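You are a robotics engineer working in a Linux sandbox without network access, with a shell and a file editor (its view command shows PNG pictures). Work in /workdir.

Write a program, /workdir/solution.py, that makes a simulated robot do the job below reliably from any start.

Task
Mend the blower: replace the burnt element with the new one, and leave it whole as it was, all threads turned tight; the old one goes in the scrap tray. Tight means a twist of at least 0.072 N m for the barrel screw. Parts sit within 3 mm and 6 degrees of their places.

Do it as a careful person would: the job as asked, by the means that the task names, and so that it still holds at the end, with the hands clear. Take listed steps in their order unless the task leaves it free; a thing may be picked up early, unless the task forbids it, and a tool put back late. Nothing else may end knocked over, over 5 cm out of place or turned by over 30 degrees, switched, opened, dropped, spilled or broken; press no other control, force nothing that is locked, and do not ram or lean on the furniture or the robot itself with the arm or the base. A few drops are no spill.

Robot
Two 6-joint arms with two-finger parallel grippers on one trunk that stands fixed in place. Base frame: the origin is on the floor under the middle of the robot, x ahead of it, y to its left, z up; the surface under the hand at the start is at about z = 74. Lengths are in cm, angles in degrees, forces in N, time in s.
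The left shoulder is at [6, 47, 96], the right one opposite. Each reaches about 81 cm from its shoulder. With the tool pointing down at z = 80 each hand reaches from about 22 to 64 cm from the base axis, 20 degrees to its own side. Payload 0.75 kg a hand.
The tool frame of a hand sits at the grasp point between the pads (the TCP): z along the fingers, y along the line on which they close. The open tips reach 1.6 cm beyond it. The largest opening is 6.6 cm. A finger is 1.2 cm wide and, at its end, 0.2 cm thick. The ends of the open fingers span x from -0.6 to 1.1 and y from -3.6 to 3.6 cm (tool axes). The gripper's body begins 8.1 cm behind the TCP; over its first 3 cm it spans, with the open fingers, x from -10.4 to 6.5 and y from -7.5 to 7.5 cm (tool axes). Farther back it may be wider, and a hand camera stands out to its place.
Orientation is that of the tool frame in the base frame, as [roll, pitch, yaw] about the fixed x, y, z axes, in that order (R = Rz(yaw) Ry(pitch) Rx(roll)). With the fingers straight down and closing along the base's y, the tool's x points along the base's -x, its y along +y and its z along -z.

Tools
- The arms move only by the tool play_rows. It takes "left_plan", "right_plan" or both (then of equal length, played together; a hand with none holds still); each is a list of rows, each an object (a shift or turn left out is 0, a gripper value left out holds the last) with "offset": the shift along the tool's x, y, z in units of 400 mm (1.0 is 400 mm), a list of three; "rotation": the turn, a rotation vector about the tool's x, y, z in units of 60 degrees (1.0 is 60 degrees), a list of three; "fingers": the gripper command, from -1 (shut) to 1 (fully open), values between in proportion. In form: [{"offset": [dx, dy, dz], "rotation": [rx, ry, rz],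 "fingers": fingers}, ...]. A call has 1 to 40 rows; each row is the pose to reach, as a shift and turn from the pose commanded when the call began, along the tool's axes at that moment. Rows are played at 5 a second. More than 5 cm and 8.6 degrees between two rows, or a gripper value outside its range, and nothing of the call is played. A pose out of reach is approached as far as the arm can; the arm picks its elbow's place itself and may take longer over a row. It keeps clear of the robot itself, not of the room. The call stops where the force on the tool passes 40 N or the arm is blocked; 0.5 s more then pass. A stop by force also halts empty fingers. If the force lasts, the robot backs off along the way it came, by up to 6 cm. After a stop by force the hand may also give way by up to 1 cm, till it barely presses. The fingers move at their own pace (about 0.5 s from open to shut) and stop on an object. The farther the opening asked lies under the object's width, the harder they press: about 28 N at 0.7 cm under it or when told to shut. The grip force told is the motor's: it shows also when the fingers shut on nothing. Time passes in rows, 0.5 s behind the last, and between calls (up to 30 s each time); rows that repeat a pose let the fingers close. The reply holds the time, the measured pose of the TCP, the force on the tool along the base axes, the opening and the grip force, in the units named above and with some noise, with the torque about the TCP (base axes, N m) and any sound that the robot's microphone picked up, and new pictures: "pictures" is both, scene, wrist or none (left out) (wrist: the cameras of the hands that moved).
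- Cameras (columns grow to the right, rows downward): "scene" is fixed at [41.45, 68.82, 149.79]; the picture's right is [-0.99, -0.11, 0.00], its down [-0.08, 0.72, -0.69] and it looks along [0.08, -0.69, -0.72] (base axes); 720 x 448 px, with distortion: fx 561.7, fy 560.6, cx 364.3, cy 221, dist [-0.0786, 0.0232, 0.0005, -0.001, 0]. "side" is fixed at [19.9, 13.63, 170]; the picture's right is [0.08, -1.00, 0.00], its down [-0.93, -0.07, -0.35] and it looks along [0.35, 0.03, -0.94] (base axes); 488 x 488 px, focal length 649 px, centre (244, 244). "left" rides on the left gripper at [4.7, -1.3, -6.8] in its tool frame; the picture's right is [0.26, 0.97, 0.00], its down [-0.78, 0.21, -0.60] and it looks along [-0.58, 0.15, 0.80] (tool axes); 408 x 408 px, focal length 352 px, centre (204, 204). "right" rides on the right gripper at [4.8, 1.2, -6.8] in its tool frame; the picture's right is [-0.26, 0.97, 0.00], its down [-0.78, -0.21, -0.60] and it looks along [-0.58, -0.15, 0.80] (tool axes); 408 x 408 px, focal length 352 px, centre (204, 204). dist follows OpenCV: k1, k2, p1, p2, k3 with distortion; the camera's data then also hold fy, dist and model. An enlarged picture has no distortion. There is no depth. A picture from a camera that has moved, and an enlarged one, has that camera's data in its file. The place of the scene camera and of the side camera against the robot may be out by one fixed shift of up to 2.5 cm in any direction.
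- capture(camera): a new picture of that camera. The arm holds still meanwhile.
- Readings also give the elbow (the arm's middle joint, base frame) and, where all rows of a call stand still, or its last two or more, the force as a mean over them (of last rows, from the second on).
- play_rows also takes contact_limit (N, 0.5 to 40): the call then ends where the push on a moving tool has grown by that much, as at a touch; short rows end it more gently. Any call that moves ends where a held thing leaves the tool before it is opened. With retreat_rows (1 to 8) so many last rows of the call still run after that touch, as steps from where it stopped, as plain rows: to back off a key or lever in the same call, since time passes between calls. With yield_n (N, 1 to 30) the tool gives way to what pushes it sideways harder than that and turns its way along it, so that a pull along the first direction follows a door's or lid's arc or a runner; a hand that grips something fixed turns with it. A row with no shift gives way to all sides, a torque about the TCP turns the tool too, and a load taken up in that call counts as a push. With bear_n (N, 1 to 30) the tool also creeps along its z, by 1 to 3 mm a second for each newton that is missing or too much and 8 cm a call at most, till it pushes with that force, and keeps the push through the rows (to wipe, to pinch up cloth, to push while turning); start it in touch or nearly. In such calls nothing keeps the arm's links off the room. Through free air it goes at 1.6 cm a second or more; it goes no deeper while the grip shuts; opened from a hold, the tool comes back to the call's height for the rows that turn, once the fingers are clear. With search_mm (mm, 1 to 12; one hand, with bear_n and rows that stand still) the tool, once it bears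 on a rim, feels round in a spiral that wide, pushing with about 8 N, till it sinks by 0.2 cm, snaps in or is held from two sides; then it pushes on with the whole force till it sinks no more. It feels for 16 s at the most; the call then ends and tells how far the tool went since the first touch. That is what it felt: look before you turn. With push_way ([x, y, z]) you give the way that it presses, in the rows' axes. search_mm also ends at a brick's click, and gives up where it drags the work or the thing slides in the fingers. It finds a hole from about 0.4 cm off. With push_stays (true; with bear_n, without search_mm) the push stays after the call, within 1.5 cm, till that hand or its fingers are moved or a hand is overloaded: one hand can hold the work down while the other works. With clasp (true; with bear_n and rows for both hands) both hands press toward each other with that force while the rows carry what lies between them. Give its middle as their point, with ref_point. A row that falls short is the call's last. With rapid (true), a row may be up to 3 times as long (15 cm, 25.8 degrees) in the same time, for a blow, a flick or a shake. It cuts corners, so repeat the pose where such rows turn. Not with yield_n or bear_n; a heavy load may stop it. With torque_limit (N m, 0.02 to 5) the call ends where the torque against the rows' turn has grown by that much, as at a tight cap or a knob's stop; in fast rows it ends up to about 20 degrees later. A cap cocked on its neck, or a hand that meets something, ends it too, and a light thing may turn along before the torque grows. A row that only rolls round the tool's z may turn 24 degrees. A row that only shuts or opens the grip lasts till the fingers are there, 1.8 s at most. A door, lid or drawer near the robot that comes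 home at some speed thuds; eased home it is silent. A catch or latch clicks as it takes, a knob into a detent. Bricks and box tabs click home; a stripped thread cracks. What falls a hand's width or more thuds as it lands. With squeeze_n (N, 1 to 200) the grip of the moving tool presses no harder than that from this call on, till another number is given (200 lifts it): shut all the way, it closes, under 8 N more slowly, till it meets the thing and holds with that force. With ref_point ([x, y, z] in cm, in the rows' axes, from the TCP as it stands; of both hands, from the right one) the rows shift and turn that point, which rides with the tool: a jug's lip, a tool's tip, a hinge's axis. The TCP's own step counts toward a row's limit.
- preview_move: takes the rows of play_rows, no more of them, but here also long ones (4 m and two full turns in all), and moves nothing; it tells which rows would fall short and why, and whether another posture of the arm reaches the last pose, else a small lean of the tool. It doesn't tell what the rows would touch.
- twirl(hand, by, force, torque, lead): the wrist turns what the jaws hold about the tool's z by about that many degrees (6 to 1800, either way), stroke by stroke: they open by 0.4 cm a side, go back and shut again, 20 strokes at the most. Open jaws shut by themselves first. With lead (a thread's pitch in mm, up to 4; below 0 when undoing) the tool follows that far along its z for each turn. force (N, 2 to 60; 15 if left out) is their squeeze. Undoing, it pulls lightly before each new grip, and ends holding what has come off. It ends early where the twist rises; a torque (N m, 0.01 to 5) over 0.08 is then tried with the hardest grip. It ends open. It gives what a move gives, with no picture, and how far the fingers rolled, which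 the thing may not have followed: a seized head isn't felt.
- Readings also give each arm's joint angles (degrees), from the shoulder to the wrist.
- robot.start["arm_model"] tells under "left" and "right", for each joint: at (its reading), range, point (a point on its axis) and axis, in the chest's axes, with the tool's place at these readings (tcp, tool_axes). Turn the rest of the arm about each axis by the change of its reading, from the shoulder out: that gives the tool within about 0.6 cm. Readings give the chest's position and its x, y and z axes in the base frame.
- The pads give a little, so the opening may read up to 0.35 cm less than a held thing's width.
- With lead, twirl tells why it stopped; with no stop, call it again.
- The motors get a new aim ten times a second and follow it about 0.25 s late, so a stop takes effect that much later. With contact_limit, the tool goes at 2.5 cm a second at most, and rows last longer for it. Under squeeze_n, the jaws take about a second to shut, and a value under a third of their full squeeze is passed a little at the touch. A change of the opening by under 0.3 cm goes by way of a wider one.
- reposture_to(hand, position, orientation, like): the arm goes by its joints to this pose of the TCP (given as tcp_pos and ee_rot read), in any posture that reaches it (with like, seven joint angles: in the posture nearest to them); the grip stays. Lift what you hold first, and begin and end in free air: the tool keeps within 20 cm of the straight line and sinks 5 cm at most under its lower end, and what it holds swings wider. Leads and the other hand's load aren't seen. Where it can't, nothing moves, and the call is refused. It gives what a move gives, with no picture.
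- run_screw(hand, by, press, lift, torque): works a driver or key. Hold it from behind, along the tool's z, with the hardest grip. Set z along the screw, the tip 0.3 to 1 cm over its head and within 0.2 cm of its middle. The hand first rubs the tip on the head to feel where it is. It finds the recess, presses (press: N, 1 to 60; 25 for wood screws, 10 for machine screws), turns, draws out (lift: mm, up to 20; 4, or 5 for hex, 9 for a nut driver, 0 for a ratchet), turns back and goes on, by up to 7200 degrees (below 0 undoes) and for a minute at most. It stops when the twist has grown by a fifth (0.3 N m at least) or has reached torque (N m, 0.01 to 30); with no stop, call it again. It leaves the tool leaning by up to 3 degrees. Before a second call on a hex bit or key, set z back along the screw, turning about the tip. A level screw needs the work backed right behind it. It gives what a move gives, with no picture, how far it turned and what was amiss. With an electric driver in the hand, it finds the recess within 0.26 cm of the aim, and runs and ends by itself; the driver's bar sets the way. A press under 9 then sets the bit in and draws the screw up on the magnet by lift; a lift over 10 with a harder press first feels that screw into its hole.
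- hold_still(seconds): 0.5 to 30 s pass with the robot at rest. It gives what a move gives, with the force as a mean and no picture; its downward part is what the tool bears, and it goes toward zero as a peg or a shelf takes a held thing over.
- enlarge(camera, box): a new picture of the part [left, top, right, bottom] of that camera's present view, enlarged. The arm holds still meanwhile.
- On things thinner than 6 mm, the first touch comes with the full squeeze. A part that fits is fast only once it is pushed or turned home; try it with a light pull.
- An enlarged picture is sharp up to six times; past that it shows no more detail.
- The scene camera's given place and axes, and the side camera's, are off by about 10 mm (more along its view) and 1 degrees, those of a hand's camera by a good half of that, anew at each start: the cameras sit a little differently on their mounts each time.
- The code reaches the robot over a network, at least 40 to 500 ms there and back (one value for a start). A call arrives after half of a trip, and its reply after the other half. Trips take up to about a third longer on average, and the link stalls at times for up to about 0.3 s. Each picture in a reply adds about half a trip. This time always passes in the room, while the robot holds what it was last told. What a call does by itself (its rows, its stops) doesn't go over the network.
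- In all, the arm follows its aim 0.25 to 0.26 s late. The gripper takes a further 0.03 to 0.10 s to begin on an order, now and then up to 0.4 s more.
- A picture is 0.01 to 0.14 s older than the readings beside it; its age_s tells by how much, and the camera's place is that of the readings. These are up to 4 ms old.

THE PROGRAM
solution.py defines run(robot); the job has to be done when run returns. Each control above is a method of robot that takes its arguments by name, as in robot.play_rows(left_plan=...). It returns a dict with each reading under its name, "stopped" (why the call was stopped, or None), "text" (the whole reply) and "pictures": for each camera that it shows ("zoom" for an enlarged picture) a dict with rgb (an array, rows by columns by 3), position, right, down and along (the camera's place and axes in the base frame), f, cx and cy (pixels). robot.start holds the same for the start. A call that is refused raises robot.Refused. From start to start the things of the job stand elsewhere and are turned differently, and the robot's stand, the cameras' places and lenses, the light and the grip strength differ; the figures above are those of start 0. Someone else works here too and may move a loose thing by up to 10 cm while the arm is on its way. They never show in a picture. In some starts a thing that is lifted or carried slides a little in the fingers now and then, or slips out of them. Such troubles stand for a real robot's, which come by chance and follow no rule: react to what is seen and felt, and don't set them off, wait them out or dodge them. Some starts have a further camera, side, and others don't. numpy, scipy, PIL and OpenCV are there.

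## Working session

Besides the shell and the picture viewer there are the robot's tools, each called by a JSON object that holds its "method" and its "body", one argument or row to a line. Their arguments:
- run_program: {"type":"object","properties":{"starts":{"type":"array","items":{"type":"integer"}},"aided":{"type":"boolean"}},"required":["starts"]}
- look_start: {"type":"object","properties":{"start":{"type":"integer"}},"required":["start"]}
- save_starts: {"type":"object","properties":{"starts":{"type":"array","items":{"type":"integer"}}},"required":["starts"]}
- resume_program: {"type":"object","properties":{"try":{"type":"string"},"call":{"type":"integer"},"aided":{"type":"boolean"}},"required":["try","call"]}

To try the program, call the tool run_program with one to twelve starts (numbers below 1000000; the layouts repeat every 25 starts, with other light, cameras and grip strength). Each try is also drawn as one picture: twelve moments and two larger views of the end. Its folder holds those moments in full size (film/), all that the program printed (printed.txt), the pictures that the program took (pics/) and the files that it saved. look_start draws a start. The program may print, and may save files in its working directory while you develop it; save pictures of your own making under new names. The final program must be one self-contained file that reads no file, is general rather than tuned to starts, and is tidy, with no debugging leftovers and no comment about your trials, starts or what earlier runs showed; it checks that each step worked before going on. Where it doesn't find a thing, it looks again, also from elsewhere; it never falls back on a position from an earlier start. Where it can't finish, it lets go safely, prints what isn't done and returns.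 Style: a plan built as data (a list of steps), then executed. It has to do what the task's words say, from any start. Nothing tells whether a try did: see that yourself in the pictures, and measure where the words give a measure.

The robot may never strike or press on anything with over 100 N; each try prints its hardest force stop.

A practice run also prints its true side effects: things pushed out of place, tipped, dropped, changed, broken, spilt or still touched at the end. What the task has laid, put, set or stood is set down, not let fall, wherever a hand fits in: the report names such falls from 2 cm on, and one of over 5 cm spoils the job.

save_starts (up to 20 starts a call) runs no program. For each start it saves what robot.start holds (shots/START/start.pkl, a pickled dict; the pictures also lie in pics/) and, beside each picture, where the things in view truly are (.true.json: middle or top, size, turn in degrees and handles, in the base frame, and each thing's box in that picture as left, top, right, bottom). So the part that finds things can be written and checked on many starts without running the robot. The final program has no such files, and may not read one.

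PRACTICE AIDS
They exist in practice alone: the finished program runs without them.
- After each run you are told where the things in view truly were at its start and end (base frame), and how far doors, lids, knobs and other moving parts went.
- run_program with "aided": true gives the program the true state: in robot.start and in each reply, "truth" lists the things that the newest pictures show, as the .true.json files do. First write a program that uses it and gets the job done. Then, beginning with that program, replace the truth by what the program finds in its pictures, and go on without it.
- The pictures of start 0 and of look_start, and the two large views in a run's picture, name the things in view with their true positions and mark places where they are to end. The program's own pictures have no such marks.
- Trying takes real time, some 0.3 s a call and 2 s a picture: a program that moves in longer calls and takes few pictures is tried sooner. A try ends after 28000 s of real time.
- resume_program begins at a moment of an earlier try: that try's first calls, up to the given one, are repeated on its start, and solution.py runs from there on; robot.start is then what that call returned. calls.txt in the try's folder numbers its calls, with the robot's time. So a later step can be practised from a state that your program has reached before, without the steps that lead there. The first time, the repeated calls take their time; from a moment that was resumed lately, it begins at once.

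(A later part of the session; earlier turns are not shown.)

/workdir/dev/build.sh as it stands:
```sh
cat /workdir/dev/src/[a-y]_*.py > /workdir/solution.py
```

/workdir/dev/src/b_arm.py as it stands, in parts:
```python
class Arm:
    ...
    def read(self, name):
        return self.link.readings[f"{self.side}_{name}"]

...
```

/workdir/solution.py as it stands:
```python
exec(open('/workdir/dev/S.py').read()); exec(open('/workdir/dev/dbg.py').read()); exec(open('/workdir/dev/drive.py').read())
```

```bash
cd /workdir && sed -n 225,420p dev/src/j_job.py
```

```text
        self.release(thing, self.blower, SEATS[name] * Z, R, SEATED)
        if not self.shows_on_top():
            self.lose(thing, "does not show on its seat")

    def put_back(self, name):
        thing = self.world[name]
        self.fetch(thing, self.right)
        p, R = self.taken_from[name]
        self.set_down(thing, p, R @ turn(-Z * bearing(-thing.R[2])) @ turn(Z * bearing(R[2])))
        self.stand_by(self.right)

    def steer_bit(self, spot, height, how, **options):
        """Brings the driver's tip to this height over a spot of the plate."""
        place = self.world.place_of(self.blower, spot + height * Z)
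        how(self.left, place, frame(-Z, self.left.pose()[1][:, 0]), self.world["driver"].p, **options)

    def carry_bit(self, place):
        self.travel(self.left, place, downward(bearing(self.left.chain.shoulder - place)), self.world["driver"].p)

    def sight_tip(self):
        """Learns just where the driver's tip is, with the plain mat behind it."""
        driver, arm = self.world["driver"], self.left
        spot = self.free_spots(arm, lambda place, free: min(free, 8) - 0.05 * norm(place - arm.chain.shoulder))[0]
        self.carry_bit(self.world.place_of(self.board, spot + 8 * Z))
        self.regard(driver, IN_JAWS * (1, 1, 2, 1, 1, 12))
        self.view = self.world.snap(arm, self.world.place_of(driver), 4.5)
        plays = IN_JAWS * (0.5, 0.5, 0.5, 0.5, 0.5, 5), 2 * IN_JAWS
        rolls = [(0, roll, 0) for roll in (0, 20, -20, 45)]
        if not self.world.make_out(arm, self.view, driver, plays, self.grip_point(driver), 0.6, rolls):
            raise Trouble("the driver's tip does not show")

    def look_at_bit(self):
        """Learns where the driver's tip is on the blower, and returns that."""
        if min(self.look_at_blower(self.world.place_of(self.world["driver"]), 7)) < 0.3:
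            raise Trouble("the barrel does not show beside the driver's tip")
        return self.world.relative(self.world["driver"], self.blower)[0]

    def bring_bit(self, screw):
        """Takes the driver's tip to a screw. A touch on the plate beside it tells how far the tip stands out."""
        driver, beside = self.world["driver"], turn(-50 * Z) @ SCREW_HOLES[screw]
        for _ in range(3):
            self.fetch(driver, self.left)
            self.sight_tip()
            if self.is_held_well(driver):
                break
        self.carry_bit(self.world.place_of(self.blower, beside + 10 * Z))
        for height in (5, 0.9):
            self.look_at_blower()
            self.steer_bit(beside, height, Arm.go, step=2)
        for depth in (0.45, 0.8, 1.15):
            self.steer_bit(beside, 0.65 - depth, Arm.nudge, free=False)
            self.steer_bit(beside, -depth, Arm.nudge, free=False)
            if self.look_at_bit()[2] > 0.25 - depth:
                self.world.loosen(driver, (0, 0, 0.3, 0, 0, 0))
                self.world.touch(driver, self.blower, beside, (9, 9, 0.01))
                return self.steer_bit(beside, self.levels[screw] + 0.8, Arm.move)
        raise Trouble("the driver's tip does not meet the plate")

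    def stroke(self, screw, way):
        """Sets the bit into a screw and swings the wrist once. Returns whether that met the torque."""
        arm, hole, level = self.left, SCREW_HOLES[screw], self.levels[screw]
        is_firm = level < BIT_HEIGHT + 2.5 * RISE
        arm.roll(arm.q[5] - way * STROKE / 2)
        self.steer_bit(hole, level + 0.65, Arm.settle, within=0.15)
        self.look_at_bit()
        for tries_left in (3, 2, 1, 0):
            self.steer_bit(hole, level + 0.6, Arm.settle, within=0.09)
            self.steer_bit(hole, level + 0.2, Arm.nudge)
            self.steer_bit(hole, level - (0.45 if is_firm or way > 0 else 0.2), Arm.nudge, free=False)
            miss = self.world.relative(self.world["driver"], self.blower)[0] - hole - level * Z
            if norm(miss[:2]) < 0.18 and miss[2] < 0.18 or not tries_left:
                break
            self.lift_bit(screw)
        limit = TIGHT_TORQUE * (2 if is_firm and way < 0 else 1)
        return (arm.roll(way * STROKE, 12 if is_firm else 22, torque_limit=limit)
                and arm.roll(way * min(40, 170 - abs(arm.q[5])), 8, torque_limit=limit))

    def lift_bit(self, screw):
        arm, driver = self.left, self.world["driver"]
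        height = self.height_of(driver)
        arm.nudge(arm.point(driver.p) + 0.8 * Z, arm.pose()[1], driver.p)
        if self.height_of(driver) < height + 0.55:
            self.steer_bit(SCREW_HOLES[screw], height + 0.8, Arm.nudge)

    def drive(self, screw, way, is_done):
        """Works a screw, stroke by stroke. The bit's height tells if it sat in the screw, and how far that is out."""
        driver, hole, levels, doubts = self.world["driver"], SCREW_HOLES[screw], [], 0
        self.bring_bit(screw)
        for _ in range(20):
            resists = self.stroke(screw, way)
            tip = self.look_at_bit() - hole
            sat = (norm(tip[:2]) < 0.35 and -0.2 < tip[2] - BIT_HEIGHT < THREAD + 0.2
                   and abs(tip[2] - self.levels[screw] + way * RISE / 2) < 0.14 + RISE * doubts)
            doubts = 0 if sat else doubts + 1
            if sat:
                self.world.loosen(driver, (0, 0, 0, 0.1, 0.4, 0), self.grip_point(driver))
                self.world.touch(driver, self.blower, hole, (0.05, 0.05, 9))
                self.levels[screw] = self.height_of(driver)
                levels.append(self.levels[screw])
            self.lift_bit(screw)
            done = sat and is_done(self.levels[screw] - BIT_HEIGHT, resists, levels)
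            if done or resists or not sat:
                self.steer_bit(hole, 10, Arm.move)
                if done:
                    return
                if doubts > 5:
                    break
                self.bring_bit(screw)
        raise Trouble(f"screw {screw + 1} does not come to its end")

    def undo(self, screw):
        """Turns a screw back until it has risen by its thread and rises no more."""
        def is_free(risen, resists, levels):
            stays = len(levels) > 3 and np.ptp(levels[-4:]) < 1.5 * RISE
            return risen > 0.7 * THREAD and (stays or len(levels) > THREAD / RISE + 1) or resists and risen > THREAD

        self.drive(screw, -1, is_free)

    def tighten(self, screw):
        """Turns a screw in until it is down and resists with the torque."""
        self.drive(screw, 1, lambda risen, resists, _: resists and risen < 0.3 * THREAD)

    def clear_hands(self):
        for arm in self.world.arms:
            self.back_off(arm)
            self.stand_by(arm)

    def recover(self):
        """After a setback: notes what has left the jaws, gets the hands clear and looks at the blower again."""
        self.link.call("hold_still", seconds=1)
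        for arm in self.world.arms:
            thing = self.held_by(arm)
            if thing is not None and not self.is_gripped(thing):
                self.forget(thing)
            if self.held_by(arm) is None:
                arm.set_fingers(arm.gap + 1.2)
            self.back_off(arm)
            self.world.doubt(arm, LOCAL, 3)
        self.part_hands()
        for arm in self.world.arms:
            if self.held_by(arm) is None:
                arm.set_fingers(arm.OPENING)
        if self.blower.p is not None:
            self.check_blower()

    def put_away(self, hand):
        """Sets down whatever a hand still holds."""
        thing = self.held_by(getattr(self, hand))
        if thing is not None and stands(thing):
            self.park(thing)
        elif thing is not None:
            if thing.parent is self.left and angle_between(thing.R[:, 2], -Z) < 45:
                self.hand_over(thing)
            self.lay_handily(thing)

    def let_go(self, hand):
        """The last resort: lowers a hand over a free place until its load rests on the mat, and opens it."""
        arm = getattr(self, hand)
        thing = self.held_by(arm)
        if thing is not None:
            spot = self.free_spots(arm, lambda place, free: min(free, 10) - 0.1 * norm(place - arm.chain.shoulder))[0]
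            place, R = self.world.place_of(self.board, spot), arm.pose()[1]
            self.travel(arm, place + Z * (3 - Room(self.world, arm).height(place, R)), R)
            for _ in range(12):
                if arm.push(-0.5 * Z) < 0.2:
                    break
            self.release(thing, self.board, *self.world.relative(thing, self.board), SHIFTED)

    def attempt(self, action, *arguments):
        """Does a step, and returns the trouble if there was one."""
        try:
            getattr(self, action)(*arguments)
        except Trouble as trouble:
            return trouble
        except (ValueError, np.linalg.LinAlgError) as fault:
            return Trouble(f"a reckoning failed ({fault})")
        return None


PLAN = [
    ("learn_mount", "right"),
    ("learn_mount", "left"),
    ("find_kit",),
    ("survey",),
    ("find", "tray"),
    ("find", "driver"),
    ("find", "new element"),
    ("take_off", "nozzle"),
    ("take_off", "guard"),
    *UNDO_SCREWS,
    ("take_off", "barrel"),
    ("take_off", "sleeve"),
    ("scrap", "burnt element"),
    ("put_on", "new element"),
    ("put_on", "sleeve"),
    ("put_on", "barrel"),
```

```bash
cd /workdir && sh dev/build.sh && python3 dev/lint.py; python3 -c "import ast;ast.parse(open('solution.py').read())" && cp solution.py dev/solution_091.py && wc -l solution.py
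```

```text
unused look_over None
2379 lines; longest 120 ; over 120: 0
2379 solution.py
```

{"method": "run_program", "body": {
  "starts": [226,227,228,230,232,233,235,237,238,241,244,249]
}}

```text
start 226: the program ran to its end; ended at 1783 s after 1296 calls; force stops 0; side effects: none; picture: runs/091_start226/film.png
truly, at the start (base frame, cm): steel barrel middle [50.5, 19.0, 88.1], turned -90.0 degrees; heat guard middle [50.5, 19.0, 87.3], turned -90.0 degrees; new element middle [45.4, 9.4, 76.0], turned 97.0 degrees; nozzle middle [50.5, 19.0, 93.5], turned -90.0 degrees; scrap tray top [56.0, -11.0, 75.3], turned -90.0 degrees; cross screwdriver middle [39.0, -5.0, 76.4], turned 90.0 degrees; scrap tray middle [56.0, -11.0, 76.3], turned -90.0 degrees; hand blower middle [54.3, 19.0, 79.8], turned -90.0 degrees; blower kit board middle [49.0, 19.0, 74.9], turned -90.0 degrees
truly, at the end (base frame, cm): steel barrel middle [50.6, 18.8, 88.1], turned -90.0 degrees; heat guard middle [50.6, 18.9, 87.3], turned -90.0 degrees; new element middle [50.6, 18.9, 86.6], turned 89.0 degrees; barrel screw middle [50.6, 15.8, 84.4], turned -31.0 degrees; nozzle middle [50.6, 18.8, 93.5], turned -87.0 degrees; burnt element middle [55.9, -11.4, 76.5], turned 0.0 degrees; scrap tray top [56.1, -11.0, 75.3], turned -90.0 degrees; hand blower middle [54.3, 18.9, 79.8], turned -90.0 degrees; blower kit board middle [49.0, 19.0, 74.9], turned -90.0 degrees; cross screwdriver middle [39.2, -4.9, 76.4], turned 90.0 degrees; scrap tray middle [56.1, -11.0, 76.3], turned -90.0 degrees
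The blower is mended.

start 227: the program ran to its end; ended at 1663 s after 1329 calls; force stops 0; side effects: none; picture: runs/091_start227/film.png
truly, at the start (base frame, cm): steel barrel middle [50.5, 19.0, 88.1], turned -90.0 degrees; heat guard middle [50.5, 19.0, 87.3], turned -90.0 degrees; new element middle [58.3, 8.6, 76.0], turned -179.0 degrees; nozzle middle [50.5, 19.0, 93.5], turned -90.0 degrees; scrap tray top [58.4, -4.3, 75.3], turned 7.0 degrees; cross screwdriver middle [39.0, -5.0, 76.4], turned 90.0 degrees; hand blower middle [54.3, 19.0, 79.8], turned -90.0 degrees; scrap tray middle [58.4, -4.3, 76.3], turned 7.0 degrees; blower kit board middle [49.0, 19.0, 74.9], turned -90.0 degrees
truly, at the end (base frame, cm): ceramic diffuser middle [50.7, 18.9, 90.4], turned -83.0 degrees; steel barrel middle [50.7, 18.9, 88.1], turned -90.0 degrees; heat guard middle [50.6, 18.9, 87.3], turned -90.0 degrees; new element middle [50.7, 18.9, 86.6], turned 90.0 degrees; barrel screw middle [50.7, 15.8, 84.4], turned 57.0 degrees; nozzle middle [50.7, 18.9, 93.5], turned -91.0 degrees; burnt element middle [61.4, -3.1, 76.5], turned -150.0 degrees; scrap tray top [58.4, -4.4, 75.3], turned 7.0 degrees; hand blower middle [54.4, 18.9, 79.8], turned -90.0 degrees; blower kit board middle [49.1, 19.0, 74.9], turned -90.0 degrees; cross screwdriver middle [39.1, -5.0, 76.4], turned 90.0 degrees
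The blower is mended.

start 228: the program ran to its end; ended at 1445 s after 1162 calls; force stops 0; side effects: none; picture: runs/091_start228/film.png
truly, at the start (base frame, cm): steel barrel middle [45.5, 19.0, 88.1], turned -90.0 degrees; heat guard middle [45.5, 19.0, 87.3], turned -90.0 degrees; new element middle [44.6, 29.0, 76.0], turned 48.0 degrees; nozzle middle [45.5, 19.0, 93.5], turned -90.0 degrees; scrap tray top [51.5, -6.7, 75.3], turned 111.0 degrees; cross screwdriver middle [34.0, -5.0, 76.4], turned 90.0 degrees; scrap tray middle [51.5, -6.7, 76.3], turned 111.0 degrees; hand blower middle [49.3, 19.0, 79.8], turned -90.0 degrees; blower kit board middle [44.0, 19.0, 74.9], turned -90.0 degrees
truly, at the end (base frame, cm): steel barrel middle [45.7, 18.8, 88.1], turned -91.0 degrees; heat guard middle [45.8, 18.8, 87.3], turned -90.0 degrees; new element middle [45.7, 18.8, 86.6], turned 89.0 degrees; barrel screw middle [45.7, 15.7, 84.4], turned -127.0 degrees; nozzle middle [45.7, 18.8, 93.5], turned -91.0 degrees; burnt element middle [51.8, -7.0, 76.5], turned 31.0 degrees; scrap tray top [51.5, -6.8, 75.3], turned 111.0 degrees; hand blower middle [49.4, 18.8, 79.8], turned -90.0 degrees; blower kit board middle [44.1, 18.9, 74.9], turned -90.0 degrees; cross screwdriver middle [34.1, -4.8, 76.4], turned 90.0 degrees; scrap tray middle [51.5, -6.8, 76.3], turned 111.0 degrees
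The blower is mended.

start 230: the program ran to its end; ended at 2033 s after 1235 calls; force stops 0; side effects: none; picture: runs/091_start230/film.png
truly, at the start (base frame, cm): steel barrel middle [40.5, 9.0, 88.1], turned -90.0 degrees; heat guard middle [40.5, 9.0, 87.3], turned -90.0 degrees; new element middle [47.8, -3.8, 76.0], turned 85.0 degrees; nozzle middle [40.5, 9.0, 93.5], turned -90.0 degrees; scrap tray top [46.8, -17.0, 75.3], turned 41.0 degrees; cross screwdriver middle [29.0, -15.0, 76.4], turned 90.0 degrees; scrap tray middle [46.8, -17.0, 76.3], turned 41.0 degrees; hand blower middle [44.3, 9.0, 79.8], turned -90.0 degrees; blower kit board middle [39.0, 9.0, 74.9], turned -90.0 degrees
truly, at the end (base frame, cm): ceramic diffuser middle [40.6, 8.9, 90.4], turned -91.0 degrees; steel barrel middle [40.6, 8.8, 88.1], turned -90.0 degrees; heat guard middle [40.6, 8.9, 87.3], turned -90.0 degrees; new element middle [40.6, 8.9, 86.6], turned 89.0 degrees; barrel screw middle [40.6, 5.8, 84.4], turned 40.0 degrees; nozzle middle [40.6, 8.8, 93.5], turned -89.0 degrees; burnt element middle [46.8, -17.9, 76.4], turned -44.0 degrees; scrap tray top [46.8, -17.0, 75.3], turned 41.0 degrees; cross screwdriver middle [29.0, -15.1, 76.4], turned 90.0 degrees; hand blower middle [44.4, 8.9, 79.8], turned -90.0 degrees; scrap tray middle [46.8, -17.0, 76.3], turned 41.0 degrees; blower kit board middle [39.0, 9.0, 74.9], turned -90.0 degrees
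The blower is mended.

start 232: the program ran to its end; ended at 1511 s after 1133 calls; force stops 0; side effects: none; picture: runs/091_start232/film.png
truly, at the start (base frame, cm): steel barrel middle [40.5, 14.0, 88.1], turned -90.0 degrees; heat guard middle [40.5, 14.0, 87.3], turned -90.0 degrees; new element middle [51.5, -2.2, 76.0], turned -171.0 degrees; nozzle middle [40.5, 14.0, 93.5], turned -90.0 degrees; scrap tray top [46.0, -16.0, 75.3], turned -90.0 degrees; cross screwdriver middle [29.0, -10.0, 76.4], turned 90.0 degrees; hand blower middle [44.3, 14.0, 79.8], turned -90.0 degrees; scrap tray middle [46.0, -16.0, 76.3], turned -90.0 degrees; blower kit board middle [39.0, 14.0, 74.9], turned -90.0 degrees
truly, at the end (base frame, cm): mica sleeve middle [40.7, 13.8, 87.3], turned -92.0 degrees; ceramic diffuser middle [40.7, 13.8, 90.4], turned -94.0 degrees; steel barrel middle [40.7, 13.7, 88.1], turned -90.0 degrees; heat guard middle [40.7, 13.8, 87.3], turned -89.0 degrees; new element middle [40.7, 13.8, 86.6], turned 90.0 degrees; nozzle middle [40.7, 13.7, 93.5], turned -90.0 degrees; burnt element middle [46.3, -16.2, 76.4], turned 3.0 degrees; scrap tray top [45.9, -16.1, 75.3], turned -90.0 degrees; hand blower middle [44.4, 13.8, 79.8], turned -90.0 degrees; cross screwdriver middle [29.2, -10.0, 76.4], turned 90.0 degrees; blower kit board middle [39.1, 13.9, 74.9], turned -90.0 degrees; scrap tray middle [45.9, -16.1, 76.3], turned -90.0 degrees
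The blower is mended.

start 233: the program ran to its end; ended at 1902 s after 1515 calls; force stops 0; side effects: none; picture: runs/091_start233/film.png
truly, at the start (base frame, cm): steel barrel middle [45.5, 9.0, 88.1], turned -90.0 degrees; heat guard middle [45.5, 9.0, 87.3], turned -90.0 degrees; new element middle [56.6, -13.9, 76.0], turned 81.0 degrees; nozzle middle [45.5, 9.0, 93.5], turned -90.0 degrees; scrap tray top [46.7, -15.0, 75.3], turned 169.0 degrees; cross screwdriver middle [34.0, -15.0, 76.4], turned 90.0 degrees; hand blower middle [49.3, 9.0, 79.8], turned -90.0 degrees; scrap tray middle [46.7, -15.0, 76.3], turned 169.0 degrees; blower kit board middle [44.0, 9.0, 74.9], turned -90.0 degrees
truly, at the end (base frame, cm): ceramic diffuser middle [45.6, 8.8, 90.4], turned -91.0 degrees; steel barrel middle [45.6, 8.7, 88.1], turned -90.0 degrees; heat guard middle [45.6, 8.8, 87.3], turned -90.0 degrees; new element middle [45.6, 8.8, 86.6], turned 88.0 degrees; barrel screw middle [45.6, 5.7, 84.4], turned 21.0 degrees; nozzle middle [45.6, 8.7, 93.5], turned -91.0 degrees; burnt element middle [46.3, -15.0, 76.5], turned -103.0 degrees; scrap tray top [46.8, -15.0, 75.3], turned 169.0 degrees; cross screwdriver middle [34.3, -14.8, 76.4], turned 90.0 degrees; scrap tray middle [46.8, -15.0, 76.3], turned 169.0 degrees; hand blower middle [49.4, 8.8, 79.8], turned -90.0 degrees; blower kit board middle [44.0, 8.9, 74.9], turned -90.0 degrees
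The blower is mended.

start 235: the program ran to its end; ended at 1810 s after 1226 calls; force stops 0; side effects: none; picture: runs/091_start235/film.png
truly, at the start (base frame, cm): steel barrel middle [40.5, 14.0, 88.1], turned -90.0 degrees; heat guard middle [40.5, 14.0, 87.3], turned -90.0 degrees; new element middle [52.7, 3.9, 76.0], turned 155.0 degrees; nozzle middle [40.5, 14.0, 93.5], turned -90.0 degrees; scrap tray top [46.0, -16.0, 75.3], turned -90.0 degrees; cross screwdriver middle [29.0, -10.0, 76.4], turned 90.0 degrees; scrap tray middle [46.0, -16.0, 76.3], turned -90.0 degrees; hand blower middle [44.3, 14.0, 79.8], turned -90.0 degrees; blower kit board middle [39.0, 14.0, 74.9], turned -90.0 degrees; blower leaflet middle [74.0, 5.9, 87.3], turned -95.0 degrees
truly, at the end (base frame, cm): steel barrel middle [40.8, 13.7, 88.1], turned -90.0 degrees; heat guard middle [40.7, 13.8, 87.3], turned -90.0 degrees; new element middle [40.8, 13.8, 86.6], turned 91.0 degrees; barrel screw middle [40.8, 10.7, 84.4], turned 48.0 degrees; nozzle middle [40.8, 13.7, 93.5], turned -90.0 degrees; burnt element middle [46.1, -16.4, 76.5], turned 1.0 degrees; scrap tray top [46.1, -16.1, 75.3], turned -90.0 degrees; hand blower middle [44.5, 13.8, 79.8], turned -90.0 degrees; cross screwdriver middle [29.0, -10.0, 76.4], turned 90.0 degrees; blower kit board middle [39.1, 13.9, 74.9], turned -90.0 degrees; scrap tray middle [46.1, -16.1, 76.3], turned -90.0 degrees
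The blower is mended.

start 237: the program ran to its end; ended at 2073 s after 1713 calls; force stops 0; side effects: none; picture: runs/091_start237/film.png
truly, at the start (base frame, cm): ceramic diffuser middle [40.5, 19.0, 90.4], turned -90.0 degrees; steel barrel middle [40.5, 19.0, 88.1], turned -90.0 degrees; heat guard middle [40.5, 19.0, 87.3], turned -90.0 degrees; new element middle [33.9, 1.4, 76.0], turned -83.0 degrees; nozzle middle [40.5, 19.0, 93.5], turned -90.0 degrees; scrap tray top [46.0, -11.0, 75.3], turned -90.0 degrees; cross screwdriver middle [29.0, -5.0, 76.4], turned 90.0 degrees; scrap tray middle [46.0, -11.0, 76.3], turned -90.0 degrees; hand blower middle [44.3, 19.0, 79.8], turned -90.0 degrees; blower kit board middle [39.0, 19.0, 74.9], turned -90.0 degrees
truly, at the end (base frame, cm): ceramic diffuser middle [40.8, 18.7, 90.4], turned -84.0 degrees; steel barrel middle [40.8, 18.7, 88.1], turned -90.0 degrees; heat guard middle [40.8, 18.7, 87.3], turned -90.0 degrees; new element middle [40.8, 18.8, 86.6], turned 90.0 degrees; barrel screw middle [40.8, 15.7, 84.4], turned -30.0 degrees; nozzle middle [40.8, 18.7, 93.5], turned -90.0 degrees; burnt element middle [46.1, -11.2, 76.5], turned 1.0 degrees; scrap tray top [46.0, -11.1, 75.3], turned -90.0 degrees; hand blower middle [44.5, 18.8, 79.8], turned -90.0 degrees; blower kit board middle [39.1, 18.9, 74.9], turned -90.0 degrees; cross screwdriver middle [29.2, -4.8, 76.4], turned 90.0 degrees; scrap tray middle [46.0, -11.1, 76.3], turned -90.0 degrees
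The blower is mended.

start 238: the program ran to its end; ended at 2998 s after 1934 calls; force stops 0; side effects: none; picture: runs/091_start238/film.png
truly, at the start (base frame, cm): steel barrel middle [50.5, 14.0, 88.1], turned -90.0 degrees; heat guard middle [50.5, 14.0, 87.3], turned -90.0 degrees; new element middle [46.2, 3.1, 76.0], turned 36.0 degrees; nozzle middle [50.5, 14.0, 93.5], turned -90.0 degrees; scrap tray top [54.6, -10.4, 75.3], turned -95.0 degrees; cross screwdriver middle [39.0, -10.0, 76.4], turned 90.0 degrees; hand blower middle [54.2, 14.0, 79.8], turned -90.0 degrees; blower kit board middle [49.0, 14.0, 74.9], turned -90.0 degrees; scrap tray middle [54.6, -10.4, 76.3], turned -95.0 degrees
truly, at the end (base frame, cm): ceramic diffuser middle [50.8, 13.6, 90.4], turned -89.0 degrees; steel barrel middle [50.8, 13.6, 88.1], turned -89.0 degrees; heat guard middle [50.9, 13.6, 87.3], turned -90.0 degrees; new element middle [50.8, 13.7, 86.6], turned -90.0 degrees; nozzle middle [50.8, 13.6, 93.5], turned -89.0 degrees; burnt element middle [54.3, -10.9, 76.4], turned 0.0 degrees; scrap tray top [54.7, -10.5, 75.3], turned -96.0 degrees; cross screwdriver middle [39.2, -9.7, 76.4], turned 89.0 degrees; hand blower middle [54.6, 13.7, 79.8], turned -90.0 degrees; blower kit board middle [49.1, 13.9, 74.9], turned -90.0 degrees; scrap tray middle [54.7, -10.5, 76.3], turned -96.0 degrees
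The blower is mended.

start 241: the program ran to its end; ended at 1686 s after 1401 calls; force stops 0; side effects: none; picture: runs/091_start241/film.png
truly, at the start (base frame, cm): steel barrel middle [40.5, 9.0, 88.1], turned -90.0 degrees; heat guard middle [40.5, 9.0, 87.3], turned -90.0 degrees; new element middle [51.7, -4.8, 76.0], turned 123.0 degrees; nozzle middle [40.5, 9.0, 93.5], turned -90.0 degrees; scrap tray top [43.0, -15.6, 75.3], turned -169.0 degrees; hand blower middle [44.3, 9.0, 79.8], turned -90.0 degrees; cross screwdriver middle [29.0, -15.0, 76.4], turned 90.0 degrees; scrap tray middle [43.0, -15.6, 76.3], turned -169.0 degrees; blower kit board middle [39.0, 9.0, 74.9], turned -90.0 degrees; blower leaflet middle [70.2, 1.5, 87.3], turned -89.0 degrees
truly, at the end (base frame, cm): ceramic diffuser middle [40.6, 8.8, 90.4], turned -91.0 degrees; steel barrel middle [40.7, 8.7, 88.1], turned -90.0 degrees; heat guard middle [40.7, 8.8, 87.3], turned -90.0 degrees; new element middle [40.6, 8.8, 86.6], turned 90.0 degrees; barrel screw middle [40.6, 5.7, 84.4], turned 50.0 degrees; nozzle middle [40.7, 8.7, 93.5], turned -90.0 degrees; burnt element middle [42.9, -15.8, 76.5], turned -74.0 degrees; scrap tray top [43.1, -15.6, 75.3], turned -169.0 degrees; cross screwdriver middle [29.1, -15.0, 76.4], turned 90.0 degrees; hand blower middle [44.4, 8.8, 79.8], turned -90.0 degrees; scrap tray middle [43.1, -15.6, 76.3], turned -169.0 degrees; blower kit board middle [39.0, 8.9, 74.9], turned -90.0 degrees
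Setback in 'undo 0': the right arm stopped in row 2 (right hand): the held thing left the tool; the commanded pose is now the measured one
Setback in 'put on new element': the new element has left the jaws
The blower is mended.

start 244: the program ran to its end; ended at 1732 s after 1155 calls; force stops 0; side effects: none; picture: runs/091_start244/film.png
truly, at the start (base frame, cm): steel barrel middle [40.5, 14.0, 88.1], turned -90.0 degrees; heat guard middle [40.5, 14.0, 87.3], turned -90.0 degrees; new element middle [42.5, -0.6, 76.0], turned 177.0 degrees; nozzle middle [40.5, 14.0, 93.5], turned -90.0 degrees; scrap tray top [46.6, -10.7, 75.3], turned 25.0 degrees; cross screwdriver middle [29.0, -10.0, 76.4], turned 90.0 degrees; scrap tray middle [46.6, -10.7, 76.3], turned 25.0 degrees; hand blower middle [44.3, 14.0, 79.8], turned -90.0 degrees; blower kit board middle [39.0, 14.0, 74.9], turned -90.0 degrees
truly, at the end (base frame, cm): ceramic diffuser middle [40.7, 13.8, 90.4], turned -85.0 degrees; steel barrel middle [40.7, 13.9, 88.1], turned -90.0 degrees; heat guard middle [40.7, 13.9, 87.3], turned -90.0 degrees; new element middle [40.7, 13.9, 86.6], turned 89.0 degrees; barrel screw middle [40.7, 10.8, 84.4], turned 32.0 degrees; nozzle middle [40.7, 13.9, 93.5], turned -90.0 degrees; burnt element middle [46.4, -11.1, 76.5], turned -60.0 degrees; scrap tray top [46.7, -10.8, 75.3], turned 25.0 degrees; hand blower middle [44.4, 13.9, 79.8], turned -90.0 degrees; cross screwdriver middle [29.1, -10.0, 76.4], turned 90.0 degrees; blower kit board middle [39.1, 14.0, 74.9], turned -90.0 degrees; scrap tray middle [46.7, -10.8, 76.3], turned 25.0 degrees
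The blower is mended.

start 249: the program ran to its end; ended at 1908 s after 1311 calls; force stops 0; side effects: none; picture: runs/091_start249/film.png
truly, at the start (base frame, cm): steel barrel middle [40.5, 14.0, 88.1], turned -90.0 degrees; heat guard middle [40.5, 14.0, 87.3], turned -90.0 degrees; new element middle [44.2, 0.1, 76.0], turned -179.0 degrees; nozzle middle [40.5, 14.0, 93.5], turned -90.0 degrees; scrap tray top [46.0, -16.0, 75.3], turned -90.0 degrees; hand blower middle [44.2, 14.0, 79.8], turned -90.0 degrees; cross screwdriver middle [29.0, -10.0, 76.4], turned 90.0 degrees; blower kit board middle [39.0, 14.0, 74.9], turned -90.0 degrees; scrap tray middle [46.0, -16.0, 76.3], turned -90.0 degrees; blower leaflet middle [69.3, 13.6, 87.3], turned -87.0 degrees
truly, at the end (base frame, cm): steel barrel middle [40.7, 13.9, 88.1], turned -90.0 degrees; heat guard middle [40.7, 13.9, 87.3], turned -90.0 degrees; new element middle [40.6, 13.9, 86.6], turned 91.0 degrees; barrel screw middle [40.6, 10.8, 84.4], turned 50.0 degrees; nozzle middle [40.7, 13.9, 93.5], turned -90.0 degrees; burnt element middle [45.7, -16.3, 76.5], turned 0.0 degrees; scrap tray top [46.0, -16.0, 75.3], turned -90.0 degrees; hand blower middle [44.4, 13.9, 79.8], turned -90.0 degrees; cross screwdriver middle [29.1, -10.0, 76.4], turned 90.0 degrees; blower kit board middle [39.0, 14.0, 74.9], turned -90.0 degrees; scrap tray middle [46.0, -16.0, 76.3], turned -90.0 degrees
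The blower is mended.
```

```bash
cd /workdir && grep -n -i "diffuser" solution.py; for s in 226 227 228 230 232 233 235 237 238 241 244 249; do echo == $s; cat runs/091_start$s/printed.txt; done; ls runs/091_start227; tail -5 runs/091_start227/calls.txt
```

```text
611:def diffuser():
616:    """The sleeve with the diffuser that sits on it."""
617:    return Model(lathe([(0, 0), (1.38, 0), (1.38, 5.77, COOL)], WARM), *diffuser())
681:PINS, DIFFUSER = Model(*pins()), Model(lathe([(0, 5.76), (1.4, 5.76), (1.4, 5.77)], ANY), *diffuser())
1991:            self.return_diffuser(thing)
1994:    def return_diffuser(self, sleeve):
1995:        """If the sleeve has slid back and the fingertips have caught the diffuser alone, sets that on it again."""
1997:        sleeve.model, sleeve.p = DIFFUSER, held + (DIFFUSER.top - HOLDS["sleeve"].behind + FINGERTIP - 0.5) * Z
== 226
The blower is mended.
== 227
The blower is mended.
== 228
The blower is mended.
== 230
The blower is mended.
== 232
The blower is mended.
== 233
The blower is mended.
== 235
The blower is mended.
== 237
The blower is mended.
== 238
The blower is mended.
== 241
Setback in 'undo 0': the right arm stopped in row 2 (right hand): the held thing left the tool; the commanded pose is now the measured one
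Setback in 'put on new element': the new element has left the jaws
The blower is mended.
== 244
The blower is mended.
== 249
The blower is mended.
calls.txt
film
film.png
pics
printed.txt
solution.py
1325 1655.7 s play_rows
1326 1656.5 s play_rows
1327 1657.9 s play_rows
1328 1658.0 s capture
1329 1663.0 s play_rows
```

View /workdir/runs/091_start227/film.png

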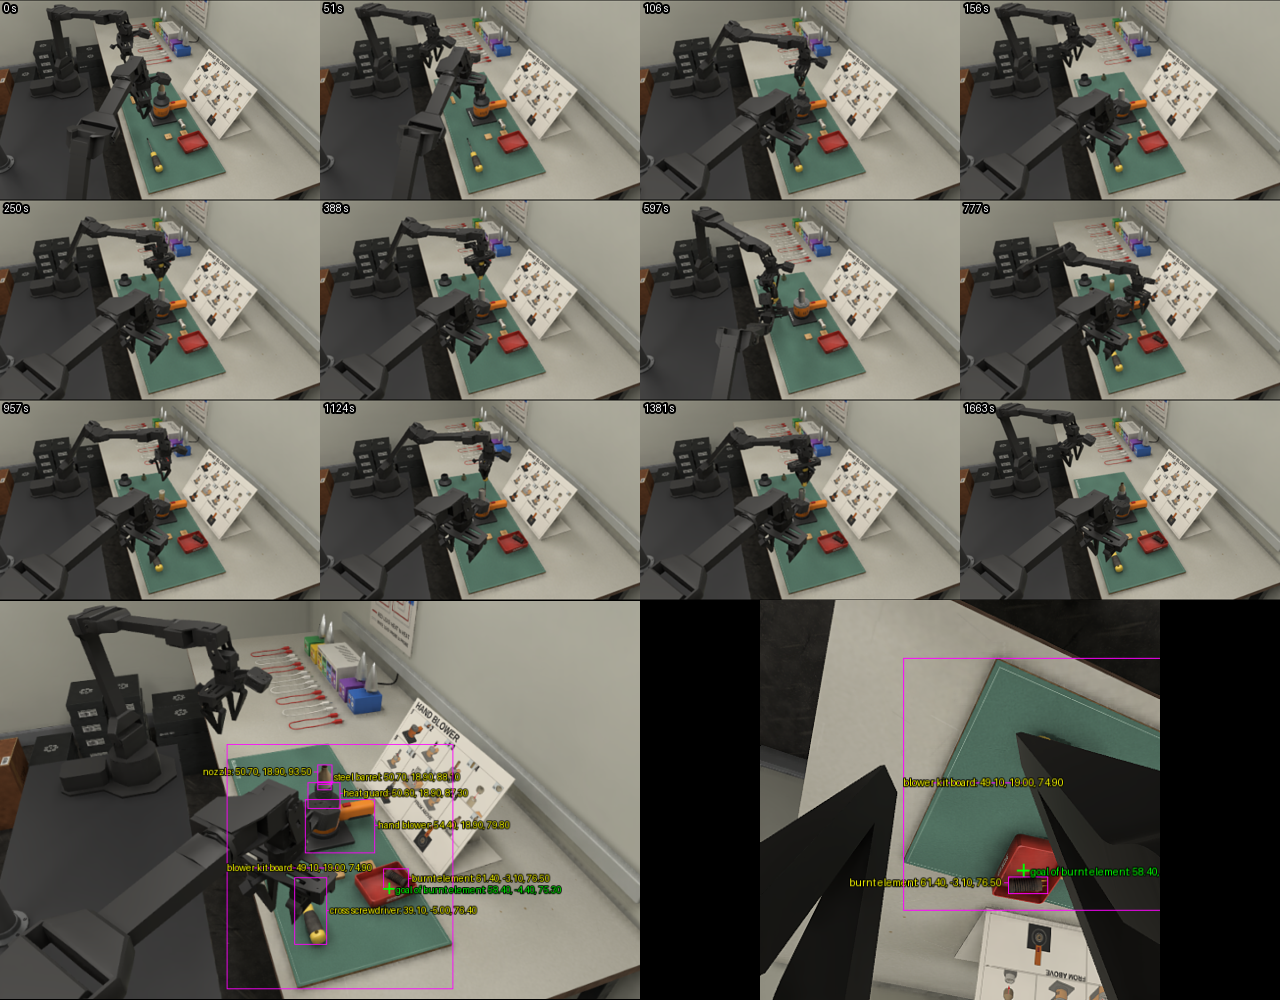

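```bash
cd /workdir && sed -n 596,700p solution.py; ls; ls pics | head -80; grep -rn -h -o '"name": "[a-z ]*"' shots/*/*.true.json 2>/dev/null | sort | uniq -c
```

```text
def element_model(tone, coil_tone, coil_radius, step_tone=NONE):
    return Model(lathe([(0, 0), (1.14, 0, step_tone), (1.155, 0.03), (1.155, 0.83, step_tone), (coil_radius, 0.84)],
                       [ANY, ANY, tone, tone, tone]),
                 lathe([(coil_radius, 0.83), (coil_radius, 4.59)], coil_tone),
                 lathe([(coil_radius, 4.58), (1.145, 4.59), (1.145, 5.04), (0.99, 5.2), (0, 5.2)], tone), *pins())


def element_sketch(tone, coil_tone, coil_radius):
    """An element, as long as it is not known at which end its pins are."""
    return Model(lathe([(0, 0), (1.07, 0), (1.15, 0.08), (1.15, 0.62)], tone),
                 lathe([(coil_radius, 0.62), (coil_radius, 4.58)], coil_tone),
                 lathe([(1.15, 4.58), (1.15, 5.12), (1.07, 5.2), (0, 5.2)], tone))


def diffuser():
    return [lathe([(1.4, 5.77), (1.4, 6.64), (1.27, 6.8), (0, 6.8)], ANY), spot(0.14, (0, 0), 6.8)]


def sleeve_model():
    """The sleeve with the diffuser that sits on it."""
    return Model(lathe([(0, 0), (1.38, 0), (1.38, 5.77, COOL)], WARM), *diffuser())


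def barrel_model():
    half = np.vstack([[1.96 * heading(angle)[:2] for angle in range(-56, 57, 8)],
                      [(1.09, 3.16), (0.61, 3.635), (-0.61, 3.635), (-1.09, 3.16)]])
    flange = np.vstack([half, -half])
    return Model(lathe([(1.65, 0.35), (1.65, 7.3)], NONE), lathe([(1.44, 7.5), (1.44, 0)], NONE),
                 lathe([(1.65, 7.3), (1.65, 7.42), (1.57, 7.5), (1.44, 7.5, DARK)], ANY),
                 loft(flange, [(1, 0), (1, 0.38)], NONE), loft(flange, [(1, 0.38, PALE), (0.45, 0.38)], NONE),
                 *[lathe([(0.45, 0.39), (0.45, 0.8), (0, 0.8)], NONE, hole[:2]) for hole in SCREW_HOLES])


def guard_model():
    return Model(lathe([(3.75, 0), (4.1, 0), (4.1, 1.17), (2.2, 2.7), (2.155, 5.63), (1.985, 5.8), (1.69, 5.8),
                        (1.73, 2.65), (3.75, 1), (3.75, 0)], [DARK] * 6 + [NONE] * 4))


def nozzle_model(tone):
    return Model(lathe([(0, 0), (1.4, 0), (1.4, 0.58), (1.647, 0.58), (1.647, 1.97), (0.74, 3.4), (0.75, 4.39),
                        (0.637, 4.4, DARK), (0, 4.4)], tone))


def driver_model():
    """It stands on its tip. The shaft mirrors what is round it, so its outline is not used."""
    outline = np.sign(circle(32)) * np.abs(circle(32)) ** 0.77 * (0.953, 1)
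    fins = [loft(circle(4) * size, [(0, 0), (0.3, 0.03), (0.82, 0.22), (1, 0.45), (1, 1.56)], DARK)
            for size in ((0.3, 0.065), (0.065, 0.3))]
    return Model(*fins, lathe([(0, 1.56), (0.295, 1.56), (0.295, 10.29)], NONE),
                 loft(outline, [(0, 10.29), (0.94, 10.29), (1.19, 10.5), (1.295, 10.8), (1.29, 11.3), (1.195, 12.1),
                                (1.235, 12.69, COOL)], [ANY] * 3 + [WARM] * 4),
                 loft(outline, [(1.235, 12.69), (1.38, 13.5), (1.56, 14.7), (1.585, 16.2), (1.6, 18.77, WARM)], ANY),
                 loft(outline, [(1.6, 18.77), (1.595, 19.7), (1.275, 20.1), (0.95, 20.32), (0.7, 20.4), (0, 20.4)],
                      WARM))


def tray_model():
    """Its walls alone."""
    outer, inner = oblong(12, 9, 0.72), oblong(11.5, 8.5, 0.5)
    rings = [np.c_[outline, np.full(len(outline), z)]
             for outline, z in ((0.94 * outer, 0), (outer, 2.8), (inner, 2.8), (0.94 * inner, TRAY_FLOOR))]
    return Model(skin(rings[:3], NOT_GREEN, {0: NOT_GREEN}), skin(rings[2:], NONE))


def hand_model(gap):
    """The two fingers and the gripper's body, in the tool's frame."""
    knuckle = vec([2.6, 0.6, -8.1], [2.6, 4.4, -8.1], [-3.75, 4.4, -8.1], [-3.75, 0.6, -8.1])
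    middle = vec([1.397, 0.394, -2], [1.397, 1.78, -2], [-1.589, 1.78, -2], [-1.589, 0.354, -2])
    tip = vec([0.686, 0, 1.6], [0.686, 0.163, 1.6], [-0.309, 0.163, 1.6], [-0.309, 0, 1.6])
    rail, bracket, camera = (6.4, 15, 0, -11.8, -8.1), (7.6, 5.6, -6.8, -15.5, -10), (3.8, 5.4, 4.8, -10, -5.6)
    parts = [loft(oblong(length, width), [(0, back), (1, back), (1, front), (0, front)], NONE, (x, 0))
             for length, width, x, back, front in (rail, bracket, camera)]
    parts.append(lathe([(0, -23), (4, -23), (4, -11.8)], NONE))
    for side in (1, -1):
        rings = ((np.array([knuckle, middle, tip, [tip.mean(axis=0)] * 4]) + Y * gap / 2) * (1, side, 1))[:, ::side]
        parts += [skin(rings[:2], NONE), skin(rings[1:], DARK)]
    return Model(*parts)


MODELS = {"board": board_model(), "blower": blower_model(),
          "burnt element": element_model(DARK, DARK, 1.08), "new element": element_model(PALE, RAGGED, 1.04, PALE),
          "sleeve": sleeve_model(), "barrel": barrel_model(), "guard": guard_model(), "nozzle": nozzle_model(ANY),
          "driver": driver_model(), "tray": tray_model()}
PINS, DIFFUSER = Model(*pins()), Model(lathe([(0, 5.76), (1.4, 5.76), (1.4, 5.77)], ANY), *diffuser())
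# What is looked for in a search of the mat. From afar, only the nozzle's tint tells it from the print there.
SKETCHES = {"burnt element": element_sketch(DARK, DARK, 1.08), "new element": element_sketch(PALE, RAGGED, 1.04),
            "nozzle": nozzle_model(WARM)}


# ---------------------------------------------------------------- pictures

# The faces that may hide something. A dark edge does not show before a hand, either.
Screen = collections.namedtuple("Screen", "things hands")
NO_SCREEN = Screen(np.zeros((0, 4, 3)), np.zeros((0, 4, 3)))


class View:
    """One picture, and the fitting of a model's edges to it. Poses are in the camera's frame."""

    def __init__(self, picture):
        self.rgb = picture["rgb"].astype(np.float32)
        self.f = picture["f"]
        self.centre = vec(picture["cx"], picture["cy"]) - 0.5
dev
pics
runs
shots
solution.py
start0
a.png
b.png
scenes.png
sides.png
```

```bash
cd /workdir && sed -n 1,60p dev/src/j_job.py; grep -n "TIGHT_TORQUE" solution.py; sed -n '/def roll/,/^$/p' solution.py
```

```text
# ---------------------------------------------------------------- the job

# For each part: the height of its foot where it meets what it goes onto, how widely it feels about
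# there at the first try, and whether it snaps in.
Fit = collections.namedtuple("Fit", "entry search snaps")
FITS = {"new element": Fit(0.9, 0.22, True), "sleeve": Fit(5.2, 0, False), "barrel": Fit(6.8, 0, False),
        "guard": Fit(4.8, 0, False), "nozzle": Fit(7.5, 0, True)}
NUDGED = vec(0.06, 0.06, 0.005, 0.02, 0.02, 0.6)
SEATED = vec(0.03, 0.03, 0.03, 0.3, 0.3, 0.7)
# The height of the bit in a tight screw, how far a screw rises until it is free, and how far in one stroke.
BIT_HEIGHT, THREAD, RISE = 0.56, 0.47, 0.055
STROKE, TIGHT_TORQUE = 270, 0.18
# The height of a tight screw's top.
HEAD_HEIGHT = 0.77
UNDO_SCREWS = [("undo", 0), ("undo", 1), ("put_back", "driver")]


class Job(Hands):
    """The steps of the repair. Each may be called again after it has failed."""

    def __init__(self, robot):
        super().__init__(robot)
        self.levels = [BIT_HEIGHT] * len(SCREW_HOLES)

    def stack_height(self):
        return max([part.p[2] + part.model.top for part in self.world.riders(self.blower)], default=0)

    def height_of(self, thing):
        return self.world.relative(thing, self.blower)[0][2]

    def look_at_blower(self, around=None, width=None):
        """The left camera learns where the blower and its outermost part are."""
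        arm, world = self.left, self.world
        self.view = world.snap(arm, around, width)
        world.make_out(arm, self.view, self.blower, (NUDGED, 10 * NUDGED), ORIGIN, 0.4)
        world.observe(arm, self.view, self.board)
        return [world.observe(arm, self.view, part) for part in world.riders(self.blower)[-1:]]

    def shows_on_top(self):
        return min(self.look_at_blower()) > self.world.enough()

    def gauge(self, thing, play=IN_JAWS):
        """Learns how the held part stands to the blower; returns the height of its foot."""
        self.regard(thing, play)
        self.look_at_blower()
        self.world.observe(self.left, self.view, thing)
        return self.height_of(thing)

    def pull_off(self, thing):
        """Grips the outermost part and draws it straight up until it is free.

        The barrel is tried higher than the others: a screw that still holds by its last turn lets it rise, too.
        """
        def look(_):
            if not self.shows_on_top():
                raise Trouble(f"the {thing.name} does not show on the blower")

        arm, rested = self.left, (thing.p, thing.R)
1929:STROKE, TIGHT_TORQUE = 270, 0.18
2213:        limit = TIGHT_TORQUE * (2 if is_firm and way < 0 else 1)
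    def roll(self, by, step=22, **options):
        """Turns the last joint alone; positive is clockwise, seen from behind the hand."""
        count = int(np.ceil(abs(by) / step + 1e-6))
        return self.send([{"rotation": [0, 0, by * k / count / 60]} for k in range(1, count + 1)], **options)
```

```bash
cd /workdir && ls runs/091_start227/pics | grep png | wc -l; ls runs/091_start227/pics | grep png | awk 'NR%6==0' | tr '\n' ' '; cat dev/mt.py; grep -c . runs/091_start227/calls.txt; grep -E "enlarge|capture" runs/091_start227/calls.txt | awk '{print NR":"$2}' | awk 'NR%10==0' | tr '\n' ' '
```

```text
350
006_right.png 022_left.png 041_right.png 059_right.png 079_left.png 1006_zoom.png 1025_left.png 1054_left.png 1070_zoom.png 1103_zoom.png 1128_left.png 1166_zoom.png 119_left.png 1229_zoom.png 1262_zoom.png 1275_left.png 1306_left.png 1320_left.png 1334_left.png 1354_left.png 1370_left.png 1383_left.png 155_right.png 168_left.png 194_zoom.png 244_zoom.png 288_zoom.png 329_zoom.png 350_zoom.png 390_zoom.png 430_zoom.png 476_zoom.png 505_left.png 535_left.png 558_left.png 582_left.png 604_left.png 618_right.png 636_right.png 656_left.png 671_left.png 695_right.png 711_right.png 724_left.png 742_left.png 754_left.png 772_left.png 784_left.png 799_left.png 814_left.png 823_left.png 840_right.png 859_right.png 878_left.png 909_zoom.png 934_zoom.png 956_zoom.png 987_left.png import sys
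from PIL import Image, ImageDraw
d,cols,size=sys.argv[1],int(sys.argv[2]),int(sys.argv[3])
names=sys.argv[4:]
rows=(len(names)+cols-1)//cols
im=Image.new('RGB',(cols*size,rows*size))
for i,n in enumerate(names):
    a=Image.open(f'/workdir/runs/{d}/pics/{n}.png').convert('RGB'); a.thumbnail((size,size)) if max(a.size)>size else None
    if max(a.size)<size: a=a.resize((size*a.size[0]//max(a.size),size*a.size[1]//max(a.size)))
    ImageDraw.Draw(a).text((4,4),n,fill=(255,255,0))
    im.paste(a,((i%cols)*size,(i//cols)*size))
im.save('/workdir/pics/a.png')
1329
10:27.6 20:81.7 30:113.8 40:165.3 50:214.8 60:281.1 70:356.0 80:411.9 90:495.4 100:575.7 110:630.2 120:674.2 130:706.1 140:743.7 150:792.9 160:837.1 170:877.9 180:908.5 190:939.3 200:963.0 210:984.1 220:1037.9 230:1074.8 240:1125.4 250:1186.7 260:1232.2 270:1279.2 280:1346.0 290:1415.2 300:1488.2 310:1534.6 320:1585.4 330:1614.3 340:1644.9 
```

```bash
cd /workdir && L=$(ls runs/091_start227/pics | grep png | sed 's/.png//' | sort -n | awk -F_ '$1>=556 && $1<=900 && $2!="right"' | awk 'NR%4==0' | tr '\n' ' '); echo $L; python3 dev/mt.py 091_start227 6 300 $L
```

```text
574_left 584_left 599_left 611_left 624_left 662_zoom 677_left 696_zoom 724_left 739_left 746_left 758_left 771_left 779_left 786_left 794_left 807_left 815_left 821_left 830_left 861_left 878_left 897_zoom
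```

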